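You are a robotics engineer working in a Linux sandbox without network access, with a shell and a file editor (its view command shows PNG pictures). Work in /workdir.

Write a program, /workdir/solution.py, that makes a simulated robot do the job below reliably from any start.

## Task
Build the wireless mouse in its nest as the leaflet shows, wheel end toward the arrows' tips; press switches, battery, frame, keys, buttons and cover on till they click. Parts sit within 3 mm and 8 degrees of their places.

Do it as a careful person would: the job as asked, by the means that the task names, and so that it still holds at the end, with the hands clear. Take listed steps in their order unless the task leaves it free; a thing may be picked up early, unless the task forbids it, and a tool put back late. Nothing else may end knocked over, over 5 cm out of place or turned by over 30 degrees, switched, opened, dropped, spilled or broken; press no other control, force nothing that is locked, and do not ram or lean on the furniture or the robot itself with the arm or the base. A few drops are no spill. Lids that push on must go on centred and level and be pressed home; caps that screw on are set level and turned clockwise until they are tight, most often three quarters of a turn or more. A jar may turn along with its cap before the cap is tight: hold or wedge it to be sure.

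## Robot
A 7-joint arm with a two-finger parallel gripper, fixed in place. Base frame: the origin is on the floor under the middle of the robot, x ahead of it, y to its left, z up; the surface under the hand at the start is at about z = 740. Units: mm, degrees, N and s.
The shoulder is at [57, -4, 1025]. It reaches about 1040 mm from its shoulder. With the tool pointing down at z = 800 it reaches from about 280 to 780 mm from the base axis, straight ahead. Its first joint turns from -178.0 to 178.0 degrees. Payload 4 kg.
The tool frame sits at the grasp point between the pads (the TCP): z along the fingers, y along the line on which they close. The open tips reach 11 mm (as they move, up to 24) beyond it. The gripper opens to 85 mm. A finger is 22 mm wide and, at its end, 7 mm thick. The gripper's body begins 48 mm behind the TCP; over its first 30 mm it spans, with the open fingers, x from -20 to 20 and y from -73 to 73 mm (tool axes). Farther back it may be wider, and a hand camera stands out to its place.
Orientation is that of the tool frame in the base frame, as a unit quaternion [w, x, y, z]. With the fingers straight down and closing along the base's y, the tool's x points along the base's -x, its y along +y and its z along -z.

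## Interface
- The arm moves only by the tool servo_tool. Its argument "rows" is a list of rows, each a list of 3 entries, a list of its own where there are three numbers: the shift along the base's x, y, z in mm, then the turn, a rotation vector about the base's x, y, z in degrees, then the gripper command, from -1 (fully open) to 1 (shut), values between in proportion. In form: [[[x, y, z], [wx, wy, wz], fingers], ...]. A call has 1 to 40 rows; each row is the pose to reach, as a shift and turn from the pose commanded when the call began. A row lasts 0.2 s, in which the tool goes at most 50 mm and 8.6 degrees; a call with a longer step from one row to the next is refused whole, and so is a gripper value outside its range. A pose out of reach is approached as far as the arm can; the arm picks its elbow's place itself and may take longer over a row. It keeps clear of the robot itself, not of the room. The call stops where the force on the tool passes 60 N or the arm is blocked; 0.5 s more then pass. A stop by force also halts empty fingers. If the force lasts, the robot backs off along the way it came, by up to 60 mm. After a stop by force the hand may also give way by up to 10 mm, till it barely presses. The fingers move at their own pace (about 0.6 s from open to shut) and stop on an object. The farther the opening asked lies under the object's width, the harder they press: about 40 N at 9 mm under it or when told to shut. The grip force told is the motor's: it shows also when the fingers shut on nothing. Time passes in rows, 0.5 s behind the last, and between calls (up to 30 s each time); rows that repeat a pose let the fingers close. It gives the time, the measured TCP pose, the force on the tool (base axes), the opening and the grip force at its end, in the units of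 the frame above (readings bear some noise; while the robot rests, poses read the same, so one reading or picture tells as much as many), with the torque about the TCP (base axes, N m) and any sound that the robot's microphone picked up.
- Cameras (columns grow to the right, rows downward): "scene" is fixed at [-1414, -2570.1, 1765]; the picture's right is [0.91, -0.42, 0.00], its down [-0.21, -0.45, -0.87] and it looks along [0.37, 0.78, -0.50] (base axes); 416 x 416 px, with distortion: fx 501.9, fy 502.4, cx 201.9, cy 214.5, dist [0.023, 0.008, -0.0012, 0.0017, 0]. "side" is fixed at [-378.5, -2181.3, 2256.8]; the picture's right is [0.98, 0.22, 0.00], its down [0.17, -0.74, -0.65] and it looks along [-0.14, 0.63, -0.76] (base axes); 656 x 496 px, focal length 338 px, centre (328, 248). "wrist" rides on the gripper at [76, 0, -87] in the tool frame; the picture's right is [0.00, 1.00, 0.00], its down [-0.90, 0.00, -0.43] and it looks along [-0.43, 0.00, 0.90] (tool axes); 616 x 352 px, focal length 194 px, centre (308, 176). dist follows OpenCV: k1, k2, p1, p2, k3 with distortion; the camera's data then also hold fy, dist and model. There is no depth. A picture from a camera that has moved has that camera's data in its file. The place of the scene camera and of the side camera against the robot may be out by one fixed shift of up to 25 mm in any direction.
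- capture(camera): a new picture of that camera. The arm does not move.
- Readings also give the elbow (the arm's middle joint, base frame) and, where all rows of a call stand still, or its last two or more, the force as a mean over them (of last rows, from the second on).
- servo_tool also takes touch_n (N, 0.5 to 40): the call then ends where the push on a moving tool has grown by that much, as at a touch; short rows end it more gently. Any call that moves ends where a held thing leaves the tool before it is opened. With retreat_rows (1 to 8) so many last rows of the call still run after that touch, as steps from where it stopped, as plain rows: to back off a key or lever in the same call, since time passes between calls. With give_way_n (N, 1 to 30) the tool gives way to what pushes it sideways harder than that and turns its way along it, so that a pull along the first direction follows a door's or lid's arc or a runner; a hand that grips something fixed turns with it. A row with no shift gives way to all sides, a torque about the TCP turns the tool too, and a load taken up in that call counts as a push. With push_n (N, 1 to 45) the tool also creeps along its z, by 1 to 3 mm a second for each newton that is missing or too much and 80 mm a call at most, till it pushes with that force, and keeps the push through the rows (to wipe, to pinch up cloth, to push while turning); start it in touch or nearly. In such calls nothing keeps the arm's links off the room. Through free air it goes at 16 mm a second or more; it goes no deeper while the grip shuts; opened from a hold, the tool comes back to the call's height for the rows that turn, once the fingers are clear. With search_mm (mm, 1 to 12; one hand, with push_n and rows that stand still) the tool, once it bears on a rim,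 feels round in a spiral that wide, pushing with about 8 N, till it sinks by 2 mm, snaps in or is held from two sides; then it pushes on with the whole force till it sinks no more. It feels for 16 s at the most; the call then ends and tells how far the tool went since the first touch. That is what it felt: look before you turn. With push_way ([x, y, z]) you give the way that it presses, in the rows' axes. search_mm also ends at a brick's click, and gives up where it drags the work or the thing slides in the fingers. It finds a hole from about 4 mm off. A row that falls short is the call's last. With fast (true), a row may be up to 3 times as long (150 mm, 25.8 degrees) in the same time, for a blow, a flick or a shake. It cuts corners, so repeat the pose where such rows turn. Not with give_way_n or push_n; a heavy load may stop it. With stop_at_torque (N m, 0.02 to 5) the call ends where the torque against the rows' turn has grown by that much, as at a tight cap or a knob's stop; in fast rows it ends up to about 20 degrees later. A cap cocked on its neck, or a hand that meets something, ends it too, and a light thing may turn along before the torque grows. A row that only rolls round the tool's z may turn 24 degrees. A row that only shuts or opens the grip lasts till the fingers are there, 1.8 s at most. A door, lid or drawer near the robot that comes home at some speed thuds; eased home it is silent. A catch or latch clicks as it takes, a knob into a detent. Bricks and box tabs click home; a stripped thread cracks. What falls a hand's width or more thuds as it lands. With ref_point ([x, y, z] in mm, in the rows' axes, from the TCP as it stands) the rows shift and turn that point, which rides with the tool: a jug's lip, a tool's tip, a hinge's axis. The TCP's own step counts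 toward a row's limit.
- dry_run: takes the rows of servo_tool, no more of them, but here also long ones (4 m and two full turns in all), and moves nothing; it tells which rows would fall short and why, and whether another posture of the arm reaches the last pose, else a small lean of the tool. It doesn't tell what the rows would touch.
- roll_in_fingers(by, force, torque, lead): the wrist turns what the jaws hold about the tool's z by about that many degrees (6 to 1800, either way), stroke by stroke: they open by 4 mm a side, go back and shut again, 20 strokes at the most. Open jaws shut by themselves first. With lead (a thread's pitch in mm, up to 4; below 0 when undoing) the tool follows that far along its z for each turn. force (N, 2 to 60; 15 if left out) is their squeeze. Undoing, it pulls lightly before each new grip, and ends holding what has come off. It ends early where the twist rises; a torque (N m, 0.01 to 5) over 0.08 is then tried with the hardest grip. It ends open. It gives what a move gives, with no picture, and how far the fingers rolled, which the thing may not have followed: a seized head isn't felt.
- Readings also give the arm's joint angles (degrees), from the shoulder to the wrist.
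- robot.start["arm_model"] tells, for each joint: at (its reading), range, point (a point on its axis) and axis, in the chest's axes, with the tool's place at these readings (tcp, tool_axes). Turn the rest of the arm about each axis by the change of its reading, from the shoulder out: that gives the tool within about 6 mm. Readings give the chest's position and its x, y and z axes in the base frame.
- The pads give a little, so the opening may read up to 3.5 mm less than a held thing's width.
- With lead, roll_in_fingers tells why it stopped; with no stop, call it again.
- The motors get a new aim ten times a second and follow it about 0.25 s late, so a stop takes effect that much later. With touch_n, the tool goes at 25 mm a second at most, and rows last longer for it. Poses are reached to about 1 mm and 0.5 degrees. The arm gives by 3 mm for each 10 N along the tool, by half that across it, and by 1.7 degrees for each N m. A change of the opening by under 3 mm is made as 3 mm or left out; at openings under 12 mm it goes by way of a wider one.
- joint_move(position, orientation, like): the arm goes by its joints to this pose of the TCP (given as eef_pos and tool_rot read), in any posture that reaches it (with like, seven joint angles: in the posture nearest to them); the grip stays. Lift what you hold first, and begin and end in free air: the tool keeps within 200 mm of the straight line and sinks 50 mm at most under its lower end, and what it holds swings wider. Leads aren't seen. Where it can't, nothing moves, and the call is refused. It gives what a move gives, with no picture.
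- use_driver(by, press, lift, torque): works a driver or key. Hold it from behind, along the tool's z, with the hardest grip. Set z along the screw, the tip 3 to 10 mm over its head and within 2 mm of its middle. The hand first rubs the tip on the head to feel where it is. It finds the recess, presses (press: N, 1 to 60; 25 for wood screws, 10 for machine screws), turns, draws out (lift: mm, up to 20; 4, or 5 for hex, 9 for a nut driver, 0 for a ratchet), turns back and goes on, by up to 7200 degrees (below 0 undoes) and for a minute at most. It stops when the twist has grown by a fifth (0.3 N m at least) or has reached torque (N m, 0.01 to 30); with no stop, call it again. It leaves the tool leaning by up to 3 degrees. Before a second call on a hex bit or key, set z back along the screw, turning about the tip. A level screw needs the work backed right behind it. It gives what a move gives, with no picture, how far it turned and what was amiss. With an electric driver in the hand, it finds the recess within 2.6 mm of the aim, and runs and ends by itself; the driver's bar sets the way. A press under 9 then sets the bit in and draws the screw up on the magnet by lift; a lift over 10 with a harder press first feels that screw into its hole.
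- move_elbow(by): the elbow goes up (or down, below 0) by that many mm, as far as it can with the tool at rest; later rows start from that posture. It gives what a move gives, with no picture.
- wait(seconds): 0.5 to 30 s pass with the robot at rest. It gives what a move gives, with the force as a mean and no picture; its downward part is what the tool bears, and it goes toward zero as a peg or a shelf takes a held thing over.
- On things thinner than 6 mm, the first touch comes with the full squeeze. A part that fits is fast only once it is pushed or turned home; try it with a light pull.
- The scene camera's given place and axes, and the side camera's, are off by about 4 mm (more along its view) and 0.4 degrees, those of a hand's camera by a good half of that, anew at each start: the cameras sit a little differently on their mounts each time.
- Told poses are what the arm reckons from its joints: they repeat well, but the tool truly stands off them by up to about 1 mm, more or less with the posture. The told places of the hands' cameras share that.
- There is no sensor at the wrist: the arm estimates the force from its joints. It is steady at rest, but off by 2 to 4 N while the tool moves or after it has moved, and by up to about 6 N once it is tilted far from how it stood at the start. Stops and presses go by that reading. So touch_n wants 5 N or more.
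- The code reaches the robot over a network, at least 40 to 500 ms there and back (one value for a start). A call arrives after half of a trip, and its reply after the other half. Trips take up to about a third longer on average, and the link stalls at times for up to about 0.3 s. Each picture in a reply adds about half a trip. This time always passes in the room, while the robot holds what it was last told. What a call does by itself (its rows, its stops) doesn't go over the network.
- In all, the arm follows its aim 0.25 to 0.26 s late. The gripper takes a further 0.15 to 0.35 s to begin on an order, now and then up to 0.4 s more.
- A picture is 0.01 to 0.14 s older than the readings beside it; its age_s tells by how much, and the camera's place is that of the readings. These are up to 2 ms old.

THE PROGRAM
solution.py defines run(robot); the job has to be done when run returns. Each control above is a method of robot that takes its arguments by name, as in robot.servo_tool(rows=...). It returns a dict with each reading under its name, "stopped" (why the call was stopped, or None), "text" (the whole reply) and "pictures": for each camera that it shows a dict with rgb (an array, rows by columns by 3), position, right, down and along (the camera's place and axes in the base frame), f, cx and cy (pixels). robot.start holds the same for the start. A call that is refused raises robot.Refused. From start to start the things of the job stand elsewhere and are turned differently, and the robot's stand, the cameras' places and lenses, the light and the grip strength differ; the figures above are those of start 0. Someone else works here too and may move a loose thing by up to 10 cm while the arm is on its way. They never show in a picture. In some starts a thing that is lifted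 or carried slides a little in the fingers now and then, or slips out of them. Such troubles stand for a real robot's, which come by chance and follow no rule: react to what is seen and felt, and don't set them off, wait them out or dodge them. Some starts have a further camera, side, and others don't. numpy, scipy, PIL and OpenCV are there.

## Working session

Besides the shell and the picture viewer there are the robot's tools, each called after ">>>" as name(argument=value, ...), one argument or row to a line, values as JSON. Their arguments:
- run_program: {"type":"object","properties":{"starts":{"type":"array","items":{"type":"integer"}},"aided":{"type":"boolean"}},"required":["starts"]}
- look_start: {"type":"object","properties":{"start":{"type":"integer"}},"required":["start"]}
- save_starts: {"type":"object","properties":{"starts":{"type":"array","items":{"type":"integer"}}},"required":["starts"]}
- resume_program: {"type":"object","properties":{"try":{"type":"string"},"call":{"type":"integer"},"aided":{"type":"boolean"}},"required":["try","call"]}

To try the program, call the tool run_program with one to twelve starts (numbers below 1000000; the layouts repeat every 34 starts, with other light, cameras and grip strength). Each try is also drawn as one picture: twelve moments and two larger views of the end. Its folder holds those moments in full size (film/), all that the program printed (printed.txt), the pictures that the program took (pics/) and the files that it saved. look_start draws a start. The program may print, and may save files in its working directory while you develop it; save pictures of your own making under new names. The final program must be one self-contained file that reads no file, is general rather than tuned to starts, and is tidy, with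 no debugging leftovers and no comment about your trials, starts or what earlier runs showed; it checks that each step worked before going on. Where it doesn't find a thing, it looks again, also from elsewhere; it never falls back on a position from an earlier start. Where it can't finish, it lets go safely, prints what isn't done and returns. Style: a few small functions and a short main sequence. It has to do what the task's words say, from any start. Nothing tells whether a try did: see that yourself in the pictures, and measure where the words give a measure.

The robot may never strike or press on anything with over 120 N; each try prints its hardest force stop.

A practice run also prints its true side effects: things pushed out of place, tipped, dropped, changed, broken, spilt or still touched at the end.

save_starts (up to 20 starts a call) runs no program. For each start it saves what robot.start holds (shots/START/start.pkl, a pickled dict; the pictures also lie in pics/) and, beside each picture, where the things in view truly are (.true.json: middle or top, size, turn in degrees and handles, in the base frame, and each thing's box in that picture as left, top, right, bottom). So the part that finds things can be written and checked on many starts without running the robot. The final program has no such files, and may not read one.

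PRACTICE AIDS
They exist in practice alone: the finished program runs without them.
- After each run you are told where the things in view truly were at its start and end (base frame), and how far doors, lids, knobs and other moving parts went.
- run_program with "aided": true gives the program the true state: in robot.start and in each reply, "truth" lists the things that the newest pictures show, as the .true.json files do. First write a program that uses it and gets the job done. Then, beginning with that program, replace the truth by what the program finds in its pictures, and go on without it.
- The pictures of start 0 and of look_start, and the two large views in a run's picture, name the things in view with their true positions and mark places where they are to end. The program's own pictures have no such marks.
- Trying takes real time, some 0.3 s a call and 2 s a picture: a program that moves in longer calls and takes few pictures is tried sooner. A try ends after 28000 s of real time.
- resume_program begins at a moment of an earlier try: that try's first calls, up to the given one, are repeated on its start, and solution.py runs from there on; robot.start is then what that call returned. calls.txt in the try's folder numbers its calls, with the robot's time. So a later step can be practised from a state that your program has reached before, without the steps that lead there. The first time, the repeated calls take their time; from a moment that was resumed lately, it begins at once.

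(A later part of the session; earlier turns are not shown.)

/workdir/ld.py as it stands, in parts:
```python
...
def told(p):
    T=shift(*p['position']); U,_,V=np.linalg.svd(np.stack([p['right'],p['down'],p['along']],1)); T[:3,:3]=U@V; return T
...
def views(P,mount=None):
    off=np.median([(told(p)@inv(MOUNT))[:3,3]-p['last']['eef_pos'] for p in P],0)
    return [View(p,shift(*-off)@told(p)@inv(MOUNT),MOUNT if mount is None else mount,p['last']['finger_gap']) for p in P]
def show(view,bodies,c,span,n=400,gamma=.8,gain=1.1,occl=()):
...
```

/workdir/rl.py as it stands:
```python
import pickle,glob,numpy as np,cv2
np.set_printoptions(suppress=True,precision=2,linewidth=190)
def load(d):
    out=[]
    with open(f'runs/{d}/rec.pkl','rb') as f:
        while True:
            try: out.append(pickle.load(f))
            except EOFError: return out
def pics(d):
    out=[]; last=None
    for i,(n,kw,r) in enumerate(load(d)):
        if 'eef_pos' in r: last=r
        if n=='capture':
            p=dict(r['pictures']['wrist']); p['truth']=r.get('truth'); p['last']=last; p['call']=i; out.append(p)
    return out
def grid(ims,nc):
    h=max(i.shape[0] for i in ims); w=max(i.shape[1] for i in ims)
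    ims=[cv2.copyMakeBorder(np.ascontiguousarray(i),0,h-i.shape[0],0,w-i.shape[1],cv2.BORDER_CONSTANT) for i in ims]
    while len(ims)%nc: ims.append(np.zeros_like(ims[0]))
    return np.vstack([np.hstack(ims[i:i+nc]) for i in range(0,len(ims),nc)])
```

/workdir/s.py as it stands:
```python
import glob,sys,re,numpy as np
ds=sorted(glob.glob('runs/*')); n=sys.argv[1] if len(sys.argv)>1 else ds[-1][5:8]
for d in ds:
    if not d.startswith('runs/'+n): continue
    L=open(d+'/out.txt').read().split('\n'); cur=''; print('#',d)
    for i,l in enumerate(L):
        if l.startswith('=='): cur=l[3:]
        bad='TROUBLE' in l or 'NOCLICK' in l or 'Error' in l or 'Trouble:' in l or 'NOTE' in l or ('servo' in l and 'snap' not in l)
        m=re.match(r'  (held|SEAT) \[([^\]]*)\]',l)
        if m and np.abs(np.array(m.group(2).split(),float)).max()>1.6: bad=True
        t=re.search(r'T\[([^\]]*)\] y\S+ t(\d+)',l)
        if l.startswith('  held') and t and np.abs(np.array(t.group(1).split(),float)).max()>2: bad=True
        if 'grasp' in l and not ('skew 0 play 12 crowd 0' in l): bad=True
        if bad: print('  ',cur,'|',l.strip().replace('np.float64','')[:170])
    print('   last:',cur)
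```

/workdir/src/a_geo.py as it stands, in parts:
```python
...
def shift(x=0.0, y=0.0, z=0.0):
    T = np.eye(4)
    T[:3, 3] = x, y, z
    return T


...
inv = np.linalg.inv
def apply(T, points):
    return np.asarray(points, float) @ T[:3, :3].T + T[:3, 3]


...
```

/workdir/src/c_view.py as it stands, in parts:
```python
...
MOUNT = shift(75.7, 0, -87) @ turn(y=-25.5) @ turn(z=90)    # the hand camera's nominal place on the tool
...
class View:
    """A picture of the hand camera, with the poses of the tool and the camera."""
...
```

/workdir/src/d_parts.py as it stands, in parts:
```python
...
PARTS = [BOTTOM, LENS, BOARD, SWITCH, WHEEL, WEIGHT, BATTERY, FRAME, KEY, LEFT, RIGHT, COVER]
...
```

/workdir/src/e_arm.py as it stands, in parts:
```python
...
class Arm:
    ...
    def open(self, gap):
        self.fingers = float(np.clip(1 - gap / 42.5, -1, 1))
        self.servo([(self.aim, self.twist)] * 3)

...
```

```bash
cd /workdir; python s.py
```

```text
# runs/023_start1
   switch call 146 | TROUBLE 162 it is out of sight
   weight call 311 | TROUBLE 375 it is nowhere to be seen
   battery call 397 | servo [] [ 0.17 -7.64 12.48] stopped in row 7: the held thing left the too [-2.4, -0.8, -0.9] 0.0
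   battery call 397 | TROUBLE 407 stopped in row 7: the held thing left the tool; the commanded pose is now the measured one
   battery call 397 | TOP 3.87 [-0.49 -0.05  3.77] NOCLICK
   frame call 436 | servo [] [ 0.07 -0.3   0.33] stopped in row 5: the held thing left the too [-0.6, 1.2, -1.2] 46.3
   frame call 436 | TROUBLE 444 stopped in row 5: the held thing left the tool; the commanded pose is now the measured one
   last: key call 473
# runs/023_start2
   switch call 150 | servo [6] [0.56 0.79 3.93]  [-0.6, -0.3, 6.5] 12.8
   switch call 150 | servo [] [0.36 0.79 3.73]  [-1.7, 0.2, 2.3] 15.6
   battery call 354 | TOP 4.47 [0.84 0.76 4.17] NOCLICK
   battery call 354 | SEAT [-0.15 -1.78  0.  ] 0.27 0.63 T[-0.4 -1.2 -1.2] y-180 t0 z[754.0, 767.0]
   key call 470 | TOP -6.43 [ -0.17  -0.04 -12.03] NOCLICK
   cover call 572 | servo [] [-0.02  0.3   4.69]  [-2.7, -1.7, 8.2] 58.0
   cover call 572 | SEAT [ 1.71 -2.53 -0.  ] 2.63 0.56 T[-0.3 -2.9 -3.5] y2 t5 z[769.0, 793.0]
   cover call 572 | TOP 3.17 [0.14 0.79 2.97] NOCLICK
   last: cover call 572
# runs/023_start6
   bottom call 41 | held [-1.93 -0.1  -0.15] [-0.01 -0.29  0.38] 0.59 57.6 z 773.63 T[ 1.1  0.5 -0.4] y-0 t0 z[774.0, 792.0]
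   switch call 106 | grasp skew 0 play 12 crowd 8 [599.64 102.22   0.  ]
   switch call 106 | TROUBLE 114 the fingers met something
   switch call 106 | grasp skew 0 play 12 crowd 6 [599.68 102.36   0.  ]
   switch call 106 | TROUBLE 128 the fingers met something
   switch call 106 | grasp skew 0 play 12 crowd 8 [599.26 102.5    0.  ]
   switch call 106 | TROUBLE 142 the fingers met something
   switch call 106 | grasp skew 0 play 12 crowd 8 [599.37 102.34  -0.  ]
   switch call 106 | TROUBLE 152 the fingers met something
   switch call 106 | <run_path>.Trouble: gave up
   last: switch call 106
# runs/023_start9
   battery call 369 | TOP 4.56 [1.99 0.19 4.76] NOCLICK
   cover call 621 | servo [] [-0.08 -0.53  4.57]  [-3.3, -0.3, 8.2] 57.9
   last: cover call 621
```

```bash
cd /workdir; for s in 1 2 9; do awk '/== battery/{p=1} /== frame/{p=0} p' runs/023_start$s/out.txt | cut -c1-200; done; awk '/== key call 470/{p=1} /== left/{p=0} p' runs/023_start2/out.txt | cut -c1-200
```

```text
== battery call 397
  examine battery [38.52 15.56  0.55  1.48  0.87] {'battery': 0.63} [ 538.7  -199.01  740.1 ] -133.32 T[ 0.7 -1.   0.3] y1 t0 z[740.0, 753.0]
  grasp skew 0 play 12 crowd 0 [518.33 -20.74  -0.  ]
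  grip 35.9 35.2 [0.21 0.09 0.39] hover 0.83 [-0.26  0.26 -0.39]
  held [-0.01 -0.01  0.  ] [-0.    0.06 -0.05] 0.76 35.9 z 762.02 T[ 0.6 -0.   0.3] y1 t0 z[762.0, 775.0]
    servo [] [ 0.17 -7.64 12.48] stopped in row 7: the held thing left the too [-2.4, -0.8, -0.9] 0.0 
  TROUBLE 407 stopped in row 7: the held thing left the tool; the commanded pose is now the measured one
  examine battery [38.63 15.55  0.53  1.63  0.89] {'battery': 0.46} [ 539.78 -110.5   740.1 ] 49.79 T[ 0.8 -1.5  0.3] y-0 t90 z[740.0, 753.0]
  grasp skew 0 play 12 crowd 0 [492.24 -27.24  -0.  ]
  grip 35.9 35.2 [0.02 0.14 0.27] hover 0.62 [-0.62  0.69 -0.01]
  held [-0.54  0.   -0.01] [-0.01  0.01  0.52] 0.42 35.9 z 762.03 T[ 0.2 -0.6 -0.7] y-1 t90 z[762.0, 775.0]
  held [-0.47 -0.03 -0.  ] [ 0.01 -0.02 -0.23] 0.57 35.9 z 777.89 T[ 0.2 -0.5 -0.9] y179 t90 z[778.0, 791.0]
  base bottom [-0.03 -0.    0.  ] 0.04 0.55 in nest [-0.46  1.37  0.  ] -0.57
  DEPTH [-0.1   0.48  4.21]
  SEAT [-0.09 -0.56  0.  ] -0.55 0.38 T[ 0.8 -0.6 -2.2] y179 t111 z[752.0, 769.0]
  TOP 3.87 [-0.49 -0.05  3.77] NOCLICK
  SEAT [-0.01 -0.72  0.  ] 0.35 0.5 T[ 0.7  0.3 -2.2] y180 t111 z[752.0, 769.0]
== battery call 354
  examine battery [38.67 16.22  0.57  1.45  0.82] {'battery': 0.68} [516.29 323.73 740.1 ] -227.99 T[ 0.3 -0.3  0.3] y0 t0 z[740.0, 753.0]
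  grasp skew 0 play 12 crowd 0 [559.47   6.65  -0.  ]
  grip 36.0 35.2 [ 0.11  0.22 -0.24] hover 0.69 [-0.34 -0.23 -0.51]
  held [ 0.06 -0.04  0.01] [-0.01  0.01 -0.13] 0.72 36.0 z 762.47 T[0.3 0.1 0.7] y-0 t0 z[762.0, 775.0]
  held [-0.05  0.02  0.  ] [0.   0.   0.04] 0.66 36.0 z 778.38 T[ 0.4 -0.   0.6] y-180 t0 z[778.0, 791.0]
  base bottom [-0.07  0.03  0.  ] 0.22 0.46 in nest [0.04 2.02 0.  ] -0.07
  DEPTH [0.05 0.62 5.19]
  SEAT [-0.48 -1.28 -0.  ] -0.08 0.55 T[-0.3 -0.6 -3.2] y180 t9 z[755.0, 770.0]
  TOP 4.47 [0.84 0.76 4.17] NOCLICK
  SEAT [-0.15 -1.78  0.  ] 0.27 0.63 T[-0.4 -1.2 -1.2] y-180 t0 z[754.0, 767.0]
== battery call 369
  examine battery [38.63 15.78  0.55  1.42  0.86] {'battery': 0.86} [ 442.98 -147.48  740.31] -225.92 T[-0.  -0.5  0.6] y0 t0 z[740.0, 753.0]
  grasp skew 0 play 12 crowd 0 [410.39  65.14  -0.  ]
  grip 35.8 35.2 [ 0.23 -0.14 -0.11] hover 0.67 [0.29 0.31 0.53]
  held [-0.36  0.01 -0.  ] [-0.   -0.01 -0.07] 0.76 35.8 z 761.74 T[ 0.4  0.1 -1. ] y0 t1 z[762.0, 775.0]
  held [ 0.04 -0.03 -0.01] [-0.01  0.01  0.18] 0.75 35.8 z 778.83 T[-0.7  0.3 -0.9] y-180 t0 z[779.0, 792.0]
  base bottom [-0.22  0.53  0.  ] -0.08 0.46 in nest [-0.27  1.66  0.  ] -0.15
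  DEPTH [-0.    0.34  3.99]
  SEAT [ 0.39 -0.73  0.  ] -0.46 0.56 T[-0.1 -0.1 -3. ] y179 t9 z[755.0, 770.0]
  TOP 4.56 [1.99 0.19 4.76] NOCLICK
  SEAT [ 0.56 -1.41  0.  ] 0.91 0.45 T[-0.8 -0.2 -1. ] y-179 t0 z[754.0, 767.0]
== key call 470
  examine key [17.47 11.56  1.46  0.5   0.97] {'key': 0.69} [604.88 219.93 743.45] -30.84 T[ 0.4 -0.9  0.4] y68 t90 z[740.0, 747.0]
  white [-0.04  0.  ]
  white [-0.04  0.21]
  grasp skew 0 play 12 crowd 0 [585.52 126.91 -12.  ]
  grip 9.2 8.6 [-0.1  -0.16 -0.37] hover 0.93 [ 0.2   0.15 -0.1 ]
  held [-0.26 -0.1   0.  ] [-0.01  0.02 -0.78] 0.65 9.2 z 765.68 T[-0.1 -1.1 -0.3] y79 t89 z[762.0, 770.0]
  spot [540.  328.  740.1] 25 68
    swing [-8.6, 54.0, -26.8, 128.0, 43.5, -51.3, 15.8] None
  held [-0.05  0.15  0.  ] [0.01 0.02 1.16] 0.55 9.2 z 765.12 T[ 0.5 -0.5 -0.4] y2 t9 z[765.0, 782.0]
    swing [44.2, 40.0, 18.4, 83.8, -13.7, 58.3, 10.9] None
  examine key [11.63 10.63  1.31  0.6   0.92] {'key': 0.6} [540.04 326.51 740.1 ] -121.87 T[ 0.  -0.5 -0.4] y1 t0 z[740.0, 755.0]
  white [0.78 0.  ]
  grasp skew 0 play 12 crowd 0 [578.35 -66.59  -0.  ]
  grip 7.2 6.7 [-0.03 -0.17  0.14] hover 0.86 [-0.01 -0.12  0.09]
  held [-0.57 -0.1   0.  ] [ 0.    0.01 -0.5 ] 0.67 7.2 z 761.67 T[-0.3 -0.7 -0.8] y0 t2 z[762.0, 778.0]
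  held [-0.06  0.04 -0.  ] [0.01 0.   0.2 ] 0.63 7.2 z 787.95 T[ 0.1 -1.2 -0.5] y-0 t2 z[788.0, 804.0]
  base frame [0.24 0.39 0.  ] -0.09 0.6 in nest [0.09 0.86 7.51] 0.05
  DEPTH [-0.1   0.6   3.53]
  SEAT [-0.07 -0.48 -0.  ] 0.14 0.5 T[-7.6 -8.6 -0.5] y0 t0 z[770.0, 786.0]
  TOP -6.43 [ -0.17  -0.04 -12.03] NOCLICK
  SEAT [-0.22  0.84  0.  ] -1.15 0.51 T[-6.8 -7.6 -0.5] y-1 t0 z[770.0, 786.0]
```

```bash
cd /workdir; awk '/== cover/{p=1} p' runs/023_start9/out.txt | cut -c1-200;  awk '/== switch call 146/{p=1} /TROUBLE 162/{print; p=0} p' runs/023_start1/out.txt | cut -c1-200; awk '/== weight call 311/{p=1} /== battery/{p=0} p' runs/023_start1/out.txt | cut -c1-200; tail -32 runs/023_start1/out.txt | grep -v '\^\|File' | cut -c1-150 | head -14; for s in 1 2 6 9; do grep -c . runs/023_start$s/calls.txt;  grep -c capture runs/023_start$s/calls.txt; grep "^==" runs/023_start$s/out.txt | awk '{printf "%s ", $NF}'; echo; done
```

```text
== cover call 621
  examine cover [54.47 50.11  0.77  0.96  1.59] {'cover': 0.92} [ 654.05 -121.4   740.31] -138.66 T[ 0.2 -0.5  0.6] y0 t0 z[740.0, 757.0]
  grasp skew 0 play 12 crowd 0 [616.75 -36.38  -0.  ]
  grip 57.9 58 [-0.01 -0.43  0.16] hover 0.81 [-0.19 -0.06 -0.04]
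  held [-0.34  0.13  0.02] [ 0.04 -0.   -0.29] 0.72 57.9 z 761.77 T[ 0.2 -0.8  0.1] y1 t0 z[761.0, 779.0]
  held [-0.04  0.02  0.03] [ 0.   -0.02  0.04] 0.62 57.9 z 793.27 T[0.5 0.3 0.6] y1 t0 z[793.0, 810.0]
  base frame [-0.39  1.08  0.  ] 0.47 0.6 in nest [-0.69  1.25  7.5 ] 0.16
    servo [] [-0.08 -0.53  4.57]  [-3.3, -0.3, 8.2] 57.9 
  DEPTH [ 0.17 -0.39  2.38]
  SEAT [0.87 0.37 0.  ] -0.04 0.4 T[ 1.6 -0.3 -2.3] y-1 t0 z[771.0, 788.0]
    servo [32] [-0.5  0.3 28.6] stopped in row 19: the force on the tool chan [0.5, -0.4, 2.9] 0.0 [('heard', 'snap')]
  TOP 1.96 [-0.4  -0.09  0.56] CLICK
  SEAT [ 0.82 -0.95  0.  ] 1.54 0.68 T[ 0.3 -0.2 -1.3] y2 t0 z[770.0, 787.0]
== switch call 146
  examine switch [14.65  9.36  1.95  0.86  0.59] {'switch': 0.73} [707.17 -17.08 743.05] -201.8 T[-0.1  0.2  0. ] y-3 t90 z[740.0, 746.0]
  white [ 0.   -0.04]
  white [ 0.79 -0.04]
  grasp skew 0 play 12 crowd 0 [635.59 159.32  -0.  ]
  grip 12.7 12.6 [0.47 0.03 0.15] hover 0.85 [ 0.12 -0.18 -0.15]
  held [-0.69 -0.22 -0.  ] [-0.01  0.   -0.81] 0.83 12.7 z 764.81 T[ 0.7 -0.5 -0.2] y96 t90 z[762.0, 768.0]
  spot [508.  328.  740.1] -25 68
    swing [79.9, 52.4, 26.1, 132.3, -43.2, -52.5, -17.2] the held thing left the tool; the commanded pose is now the measured one
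  TROUBLE 162 it is out of sight
== weight call 311
  examine weight [10.47 10.19  1.03  0.35  1.15] {'weight': 0.47, 'key': 0.51} [ 599.36 -259.95  740.1 ] 30.01 T[ 0.4  0.  -0. ] y-176 t0 z[740.0, 754.0]
  examine weight [10.49 10.16  1.03  0.35  1.2 ] {'weight': 0.51, 'key': 0.51} [ 599.32 -259.95  740.1 ] 65.99 T[ 0.3  0.1 -0. ] y-140 t0 z[740.0, 754.0]
  examine weight [10.33 10.13  1.04  0.35  1.24] {'weight': 0.49, 'key': 0.57} [ 599.21 -259.95  740.1 ] 29.85 T[ 0.2  0.1 -0. ] y-176 t0 z[740.0, 754.0]
  TROUBLE 375 it is nowhere to be seen
  examine weight [10.49 10.08  1.04  0.34  1.14] {'weight': 0.63, 'key': 0.57} [ 598.67 -260.1   740.1 ] 5.67 T[-0.3 -0.1 -0. ] y160 t0 z[740.0, 754.0]
  grasp skew 0 play 12 crowd 0 [601.08   1.44   0.  ]
  grip 9.9 9.8 [0.16 0.09 0.16] hover 0.78 [0.39 0.03 0.05]
  held [0.3  0.14 0.  ] [ 0.06 -0.05  0.01] 0.69 9.9 z 761.76 T[ 0.9 -0.3 -0.3] y160 t0 z[762.0, 776.0]
  held [-0.01 -0.39  0.  ] [-0.06 -0.03  0.09] 0.62 9.9 z 771.66 T[ 0.5 -0.7  0.6] y130 t0 z[771.0, 785.0]
  base bottom [-0.01  0.49  0.  ] -0.25 0.57 in nest [-0.43  1.38  0.  ] -0.61
  DEPTH [0.   0.38 0.24]
  SEAT [ 0.54 -0.01  0.  ] -0.21 0.57 T[ 0.6 -1.1  0.4] y129 t0 z[752.0, 766.0]
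    try: resumed() if RESUME else _run(REC)
    build(bench)
    install(bench, step)
    pick_up(bench, step.part, step.hold)
    near, moved = set_down(bench, lean), True
    arm.swing(leaning_over)
    self.reading = self.robot.joint_move(position=pose[:3, 3].tolist(), like=[angle, 35, 0, 105, 0, 45 - 1.9 * lean, twist],
                                         orientation=np.roll(Rotation.from_matrix(pose[:3, :3]).as_quat(), 1).tolist())
    out = getattr(s._r, name)(**kw); s.n += 1
Refused: it found no way there; nothing moved

483
156
41 64 84 102 146 211 257 275 293 311 397 436 473 
598
172
42 61 82 100 150 198 263 281 299 334 354 381 406 470 516 543 572 
154
52
41 64 86 106 
648
188
42 61 79 99 149 199 248 275 293 347 369 398 457 507 554 588 621 
```

```bash
cd /workdir; cat >> ld.py <<'E'
def ck(d,n):
    k,a,b=pickle.load(open(f'runs/{d}/ck_{n}.pkl','rb'))
    b['fitted']=[[next(p for p in PARTS if p.name==e[0]),*e[1:]] for e in b['fitted']]
    return k,a,b
def cks(d): return sorted(int(f.split('_')[-1][:-4]) for f in glob.glob(f'runs/{d}/ck_*.pkl'))
def allviews(d):
    P=pics(d); k,a,b=ck(d,cks(d)[-1]); V=views(P,a['mount'])
    for v,p in zip(V,P): v.truth=p['truth']; v.call=p['call']; v.gap=p['last']['finger_gap']
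    return {v.call:v for v in V}
def someviews(d,lo,hi):
    P=[p for p in pics(d) if lo<=p['call']<=hi]; k,a,b=ck(d,cks(d)[-1]); off=np.median(a['offsets'],0); out={}
    for p in P:
        v=View(p,shift(*-off)@told(p)@inv(MOUNT),a['mount'],p['last']['finger_gap']); v.truth=p['truth']; v.call=p['call']; v.gap=p['last']['finger_gap']; out[v.call]=v
    return out
E
cat > c7.py <<'E'
from ld import *
d='023_start2'; V=someviews(d,354,381); print(list(V)); k,a,b=ck(d,381)
B=[(e[0].shape,e[1]) for e in b['fitted']]
c=apply(b['fitted'][0][1],[0,-10,8])
L=list(V.values())
ims=[show(L[3],B[:-1],c,110,620,gamma=.55),show(L[-1],B,c,110,620,gamma=.55)]
cv2.imwrite('v/a.png',grid(ims,2))
E
python c7.py
```

```text
[354, 356, 359, 363, 365, 370, 374, 381]
```

View /workdir/v/a.png

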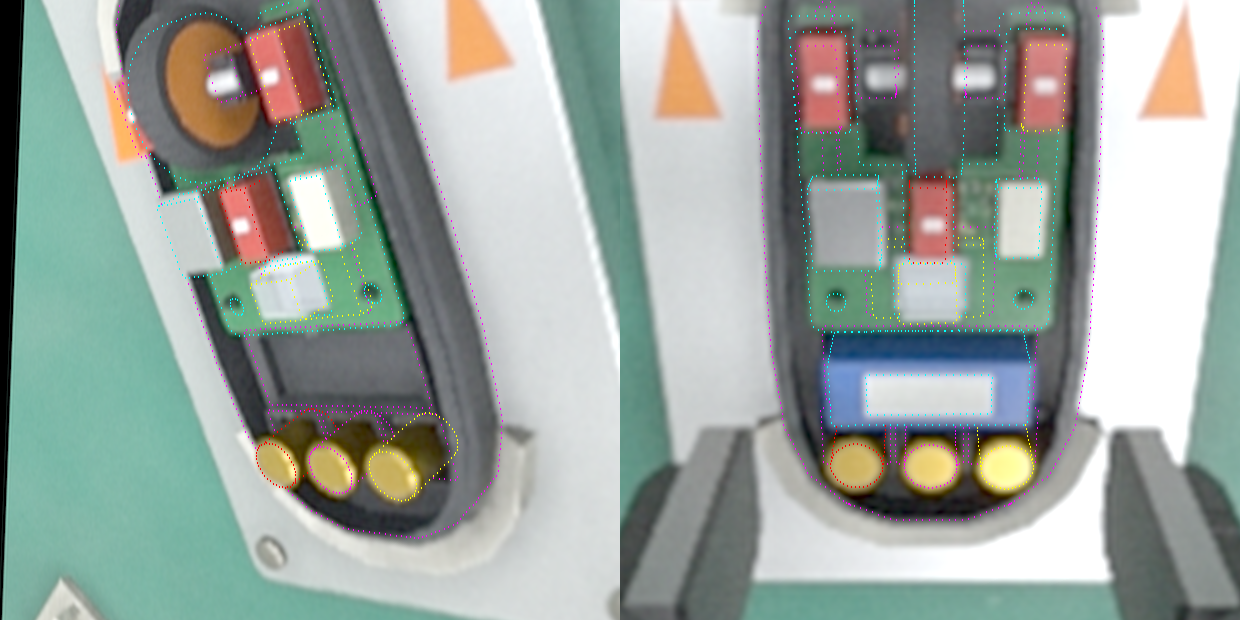

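```bash
cd /workdir; cat > c8.py <<'E'
from rl import *
import sys,collections
acc=collections.defaultdict(list)
for d in sorted(glob.glob('runs/*')):
    if d[5:8]<sys.argv[1]: continue
    seen=collections.defaultdict(set)
    for n,kw,r in load(d[5:]):
        T=r.get('truth') or []
        b=[t for t in T if t['name']=='mouse bottom' and t['foot_top_z'][0]==750]
        if not b: continue
        b=b[0]; a=np.radians(b['yaw']); R=np.array([[np.cos(a),np.sin(a),0],[-np.sin(a),np.cos(a),0],[0,0,1]])
        for t in T:
            p=R@(np.array(t['centre'])-b['centre'])+[0,0,9]
            if t is not b and abs(p[0])<25 and abs(p[1])<50 and t['foot_top_z'][0]<=dict(speed=770,left=770,right=770,palm=770,micro=760,battery=753,sensor=752,brass=752,scroll=751,mouse=758).get(t['name'].split()[0],0) and t['tilt'] in(0,90):
                seen[(t['name'],int(round(p[0]/15)),int(p[1]>8) if 'key' in t['name'] else 0)].add(tuple(np.round(p,2)))
    for k,v in seen.items(): acc[k].append(np.mean(list(v),0))
for k in sorted(acc): print(k,len(acc[k]),np.mean(acc[k],0),np.std(acc[k],0))
E
python c8.py 021
```

```text
('battery pack', 0, 0) 3 [  0.04 -21.72   9.  ] [0.06 0.21 0.  ]
('brass weight', -1, 0) 5 [-14.05 -36.72   9.  ] [0.3  0.24 0.  ]
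('brass weight', 0, 0) 5 [ -0.08 -36.92   9.  ] [0.36 0.22 0.  ]
('brass weight', 1, 0) 5 [ 13.7 -36.8   9. ] [0.25 0.15 0.  ]
('left mouse button', -1, 0) 3 [-16.94  24.07  28.  ] [0.06 0.07 0.  ]
('micro switch', -1, 0) 4 [-16.11  32.78  13.12] [0.12 0.34 0.22]
('micro switch', 0, 0) 4 [ 0.14 10.68 13.  ] [0.12 0.22 0.  ]
('micro switch', 1, 0) 4 [16.84 32.75 13.  ] [0.15 0.45 0.  ]
('mouse board', 0, 0) 6 [ 0.02 15.56 12.78] [0.13 0.31 0.18]
('mouse frame', 0, 0) 5 [ 0.  0. 16.] [0. 0. 0.]
('palm cover', 0, 0) 2 [  0.  -31.   28.5] [0. 0. 0.]
('right mouse button', 1, 0) 3 [17.04 23.62 28.  ] [0.08 0.31 0.  ]
('scroll wheel', 0, 0) 5 [ 0.03 33.62 16.  ] [0.25 0.19 0.  ]
('sensor lens', 0, 0) 5 [ 0.05 -3.36  9.  ] [0.11 0.21 0.  ]
('speed key', 0, 0) 2 [-0.01  1.75 28.  ] [0.01 0.25 0.  ]
('speed key', 0, 1) 4 [-0.08 13.32 28.  ] [0.1  0.19 0.  ]
```

```bash
cd /workdir; ls; wc -l src/*
```

```text
P5.pkl
P5b.pkl
P5c.pkl
P5d.pkl
P5e.pkl
bak
base_lib.py
c1.py
c2.py
c3.py
c4.py
c5.py
c6.py
c7.py
c8.py
d1.py
ed.py
ld.py
m1.py
m2.py
m3.py
m4.py
m5.py
mk.sh
o.sh
off.py
pics
rl.py
runs
s.py
shots
show_true.py
solution.py
src
start0
t1.py
t10.py
t2.py
t3.py
t4.py
t5.py
t6.py
t7.py
t8.py
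t9.py
v
vt.py
   59 src/a_geo.py
   89 src/b_shapes.py
  137 src/c_view.py
  126 src/d_parts.py
   51 src/dev.py
  125 src/e_arm.py
  141 src/f_bench.py
  239 src/g_handle.py
  106 src/h_fit.py
   22 src/x_dyn.py
   19 src/x_grip.py
   70 src/x_survey.py
   22 src/x_top.py
 1206 total
```

```bash
cd /workdir; cat src/a_geo.py src/b_shapes.py src/c_view.py
```

```text
"""Builds the wireless mouse in its nest, guided by the hand camera."""
import itertools

import cv2
import numpy as np
from scipy.spatial import ConvexHull
from scipy.spatial.transform import Rotation


class Trouble(Exception):
    """A step did not work."""


# ---------------------------------------------------------------- poses (4 x 4, mm and degrees)

def shift(x=0.0, y=0.0, z=0.0):
    T = np.eye(4)
    T[:3, 3] = x, y, z
    return T


def turn(x=0.0, y=0.0, z=0.0):
    """The turn with this rotation vector."""
    T = np.eye(4)
    T[:3, :3] = cv2.Rodrigues(np.radians([x, y, z]))[0]
    return T


def at(x, y, z, yaw=0.0):
    return shift(x, y, z) @ turn(z=yaw)


def hand(x, y, z, heading, lean=0.0):
    """A tool pose with the camera's side toward heading and the fingers leaning that way."""
    return at(x, y, z, heading) @ turn(y=-lean) @ turn(x=180)


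inv = np.linalg.inv


def apply(T, points):
    return np.asarray(points, float) @ T[:3, :3].T + T[:3, 3]


def rotvec(T):
    return Rotation.from_matrix(T[:3, :3]).as_rotvec(degrees=True)


def wrap(angle):
    return (angle + 180) % 360 - 180


def bearing(v):
    return np.degrees(np.arctan2(v[1], v[0]))


def apart(A, B):
    """Level distance between two poses."""
    return np.linalg.norm(A[:2, 3] - B[:2, 3])


# ---------------------------------------------------------------- shapes

SIDES = (-1, 1)


def rect(x, y, width, length):
    return np.array([[-1, -1], [1, -1], [1, 1], [-1, 1]]) * [width / 2, length / 2] + [x, y]


def disc(x, y, radius, corners=16):
    angles = np.arange(corners) * 2 * np.pi / corners
    return np.c_[np.cos(angles), np.sin(angles)] * radius + [x, y]


def both_sides(half):
    half = np.array(half, float)
    return np.r_[half, half[::-1] * [-1, 1, 1][:half.shape[1]]]


def level(outline, *heights):
    """The outline's corners at each of these heights."""
    return np.vstack([np.c_[outline, np.full(len(outline), z)] for z in heights])


def box(x, y, width, length, foot, top):
    return level(rect(x, y, width, length), foot, top)


class Shape:
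    """A thing as the camera sees it, made of convex solids and flat marks.

    Sharp solids show all their edges and smooth ones their outline; hollow ones hide nothing, blocks only hide.
    """

    def __init__(self, sharp=(), smooth=(), hollow=(), blocks=(), marks=()):
        self.corners = np.vstack([*sharp, *smooth, *hollow, *blocks, *marks])
        self.hulls = [ConvexHull(solid) for solid in [*sharp, *smooth, *blocks]]
        drawn = [*enumerate(self.hulls[:len(sharp) + len(smooth)]), *((-1, ConvexHull(solid)) for solid in hollow)]
        up = np.array([0.0, 0.0, 1.0])
        edges = [(a, b, up, -up, False, -1) for mark in marks for a, b in zip(mark, np.roll(mark, 1, 0))]
        for k, hull in drawn:
            for (face, j), other in np.ndenumerate(hull.neighbors):
                n1, n2 = hull.equations[[face, other], :3]
                if other > face and n1 @ n2 < 0.99999:
                    ends = hull.points[np.delete(hull.simplices[face], j)]
                    edges.append((*ends, n1, n2, 0 <= k < len(sharp) and n1 @ n2 < 0.7, k))
        samples = []
        for a, b, *rest in edges:
            length = np.linalg.norm(b - a)
            count = int(length / 1.3) + 1
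            samples += [(a + (b - a) * (i + 0.5) / count, (b - a) / length, *rest) for i in range(count)]
        self.points, self.ways, self.n1, self.n2, self.sharp, self.owner = map(np.array, zip(*samples))

    def hides(self, points, eye, owner=-1):
        """Which of these points are hidden from the eye by the shape."""
        rays = eye - points
        hidden = np.zeros(len(points), bool)
        for k, hull in enumerate(self.hulls):
            height = points @ hull.equations[:, :3].T + hull.equations[:, 3] + 0.02
            slope = rays @ hull.equations[:, :3].T + 1e-9
            enter = np.where(slope < 0, -height / slope, 0).max(1)
            leave = np.where(slope > 0, -height / slope, 1).min(1)
            hidden |= (leave > np.maximum(enter, 0)) & (owner != k)
        return hidden

    def edges(self, eye):
        """Points on the edges that show from the eye, and the edges' directions."""
        front1, front2 = (((eye - self.points) * n).sum(1) > 0 for n in (self.n1, self.n2))
        shown = np.flatnonzero((front1 != front2) | (front1 & self.sharp))
        shown = shown[~self.hides(self.points[shown], eye, self.owner[shown])]
        return self.points[shown], self.ways[shown]


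def tip_depth(gap):
    """How far the finger tips reach beyond the TCP at this opening."""
    return np.sqrt(57.15 ** 2 - (gap / 2 - 5.6) ** 2) - 32.75


def finger_shape(gap):
    """The gripper in the tool frame; its marks are the pads' edges that stand out against the table."""
    tip, half = tip_depth(gap), gap / 2
    pads = [box(0, s * (half + 3.5), 21.4, 7, tip - 37.5, tip) for s in SIDES]
    links = [box(0, s * (half + 11), 17, 8, tip - 45, tip - 8) for s in SIDES]
    knuckles = [box(0, s * (half + 34), 39, 70, -70, tip - 46) for s in SIDES]
    edges = np.array([[(-10.7, half, tip - 35), (-10.7, half, tip)], [(-10.7, half, tip), (10.7, half, tip)],
                      [(10.7, half + 7, tip - 8), (10.7, half + 7, tip - 2)]])
    return Shape(blocks=pads + links + knuckles + [box(0, 0, 42, 150, -70, -46)], marks=[*edges, *edges * [1, -1, 1]])


# ---------------------------------------------------------------- pictures

MOUNT = shift(75.7, 0, -87) @ turn(y=-25.5) @ turn(z=90)    # the hand camera's nominal place on the tool
MAT = np.array([0.45, 1.0, 0.78])                           # the table's green; colours are scaled to it


def covered(size, clouds, margin):
    """A mask of the picture's border and of the convex hulls of these clouds of pixels, widened by a margin."""
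    mask = np.zeros(size, np.uint8)
    for pixels in clouds:
        cv2.fillConvexPoly(mask, cv2.convexHull(np.rint(pixels).astype(np.int32)), 1)
    return cv2.dilate(mask, np.ones((2 * margin + 1,) * 2), borderValue=1) > 0


class View:
    """A picture of the hand camera, with the poses of the tool and the camera."""

    def __init__(self, picture, tool, mount, gap, held=None):
        self.rgb = picture["rgb"].astype(np.float32)
        self.light = (self.rgb / 255) ** 2.2
        self.focal, self.centre = picture["f"], np.array([picture["cx"], picture["cy"]]) - 0.5
        self.size = np.array(self.rgb.shape[1::-1])
        self.tool, self.camera, self.fingers = tool, tool @ mount, finger_shape(gap)
        soft = cv2.GaussianBlur(self.rgb, (0, 0), 0.6) + 4
        red, green, blue = soft[..., 0] / soft[..., 1], soft[..., 1], soft[..., 2] / soft[..., 1]
        mat = (red < 0.7) & (blue > 0.6) & (blue < 1) & (green > 45)
        self.colour = soft * MAT / (np.median(soft[mat], 0) if mat.any() else 110 * MAT)
        self.tint = self.colour[..., ::2] / self.colour[..., 1:2]
        self.thing = np.linalg.norm(self.tint - MAT[::2], axis=2) > 0.17
        solids = [hull.points for hull in self.fingers.hulls] + ([] if held is None else [held])
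        self.open = ~covered(green.shape, [self.project(apply(tool, points)) for points in solids], 3)

    def project(self, points, camera=None):
        local = apply(inv(self.camera if camera is None else camera), points)
        return local[..., :2] / np.maximum(local[..., 2:], 1) * self.focal + self.centre

    def ground(self, pixels, z):
        """Where the rays through these pixels meet the level z."""
        rays = np.c_[(pixels - self.centre) / self.focal, np.ones(len(pixels))] @ self.camera[:3, :3].T
        eye = self.camera[:3, 3]
        return eye + rays * (z - eye[2]) / np.minimum(rays[:, 2:], -0.05)

    def read(self, layer, points):
        """A layer's values where these points show."""
        u, v = np.moveaxis(np.clip(np.rint(self.project(points)), 0, self.size - 1).astype(int), -1, 0)
        return layer[v, u]

    def blobs(self, z):
        """The things that show whole on the mat: (middle, size and colour, outline in the picture)."""
        _, labels, stats, _ = cv2.connectedComponentsWithStats((self.thing | ~self.open).astype(np.uint8))
        for label in 1 + np.flatnonzero((stats[1:, 4] >= 6) & (stats[1:, 4] < 20000)):
            v, u = np.nonzero(labels == label)
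            points = self.ground(np.c_[u, v], z)
            if self.open[v, u].all() and self.slant(points.mean(0)) < 1.25:
                width, length = np.sqrt(12 * np.abs(np.linalg.eigvalsh(np.cov(points[:, :2].T))))
                vivid = np.linalg.norm(self.tint[v, u] - MAT[::2], axis=1)
                red, green, blue = self.colour[v, u][vivid >= np.median(vivid)].mean(0)
                outline = cv2.convexHull(np.c_[u, v].astype(np.float32))
                yield points.mean(0), np.array([length, width, red / green, blue / green, green]), outline

    def slant(self, points):
        """The tangent of the angle between straight down and the line of sight to these points."""
        rays = points - self.camera[:3, 3]
        return np.linalg.norm(rays[..., :2], axis=-1) / -rays[..., 2]

    def match(self, shape, pose, others, reach):
        """Pairs a shape's edges with the picture's: (points, pixels found, normals, strengths)."""
        eye = self.camera[:3, 3]
        points, ways = shape.edges(apply(inv(pose), eye))
        for other, place in [*others, (self.fingers, self.tool)]:
            if other is not shape or place is not pose:
                shown = ~other.hides(apply(inv(place) @ pose, points), apply(inv(place), eye))
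                points, ways = points[shown], ways[shown]
        pixels = self.project(apply(pose, points))
        along = self.project(apply(pose, points + ways)) - pixels
        scale = np.linalg.norm(along, axis=1)
        keep = (pixels > 4).all(1) & (pixels < self.size - 5).all(1) & (scale > 0.25 * np.median(np.r_[scale, 0]))
        points, pixels, along = points[keep], pixels[keep], along[keep] / scale[keep, None]
        if not keep.any():
            raise Trouble("it is out of sight")
        normals = along[:, ::-1] * [-1, 1]
        steps = np.arange(-reach - 1, reach + 1.01, 0.25)
        lines = pixels[:, None] + steps[:, None] * normals[:, None]
        profile = sum(cv2.remap(self.light, (lines + s * along[:, None]).astype(np.float32), None, cv2.INTER_CUBIC)
                      for s in (-0.6, 0, 0.6)) / 3
        rise = np.linalg.norm(profile[:, 4:] - profile[:, :-4], axis=2)
        before, here, after, steps = rise[:, :-2], rise[:, 1:-1], rise[:, 2:], steps[3:-3]
        merit = (here >= before) * (here > after) * here ** 0.35 * np.exp(-0.5 * (steps / (0.6 * reach)) ** 2)
        best = np.arange(len(merit)), merit.argmax(1)
        a, b, c = before[best], here[best], after[best]
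        offset = steps[best[1]] + np.clip(0.125 * (a - c) / np.minimum(a - 2 * b + c, -1e-9), -0.2, 0.2)
        grey = 255 * np.maximum(profile.mean((1, 2)), 0.003) ** (1 / 2.2)
        contrast = b * 116 * (grey / 255) ** -1.2
        strength = np.clip((contrast - 3) / (6 + 0.1 * grey), 0, 1) * (merit[best] > 0)
        return points, pixels + offset[:, None] * normals, normals, strength


def align(scene, spread, reaches):
    """Finds the values that lay the models' edges on the pictures', and tells which share of them fits.

    scene(values) lists (view, camera, shape, pose, other bodies); spread is how far each value may be off zero.
    """
    values, spread = np.zeros(len(spread)), np.array(spread, float)
    for reach in reaches:
        pairs = []
        for view, camera, shape, pose, others in scene(values):
            view.camera = camera
            pairs.append(view.match(shape, pose, others, reach))

        def misfit(trial):
            return np.concatenate([((view.project(apply(pose, points), camera) - found) * normals).sum(1)
                                   for (view, camera, _, pose, _), (points, found, normals, _) in zip(scene(trial), pairs)])

        first, strength = misfit(values), np.concatenate([pair[3] for pair in pairs])
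        slopes = np.stack([(misfit(values + nudge) - first) / 0.01 for nudge in 0.01 * np.eye(len(values))], 1)
        step = np.zeros(len(values))
        for _ in range(6):
            weighted = slopes.T * strength / (1 + ((first + slopes @ step) / (0.3 * reach)) ** 2)
            step = -np.linalg.solve(weighted @ slopes + np.diag(spread ** -2), weighted @ first + values / spread ** 2)
        values = values + step
    return values, np.mean(strength * np.exp(-((first + slopes @ step) / 0.6) ** 2))


def nudged(pose, values, axes=np.eye(4)):
    """The pose, shifted along and turned about these axes through its own origin."""
    frame = axes.copy()
    frame[:3, 3] = pose[:3, 3]
    return frame @ shift(*values[:3]) @ turn(*values[3:6]) @ inv(frame) @ pose


def fit(shape, pose, views, spread, others=(), axes=np.eye(4), reaches=(4, 3, 2, 1.5, 1.25)):
    """The pose near the given one at which the shape fits the pictures, and how well (0 to 1)."""
    values, score = align(lambda v: [(view, view.camera, shape, nudged(pose, v, axes), others) for view in views],
                          spread, reaches)
    return nudged(pose, values, axes), score
```

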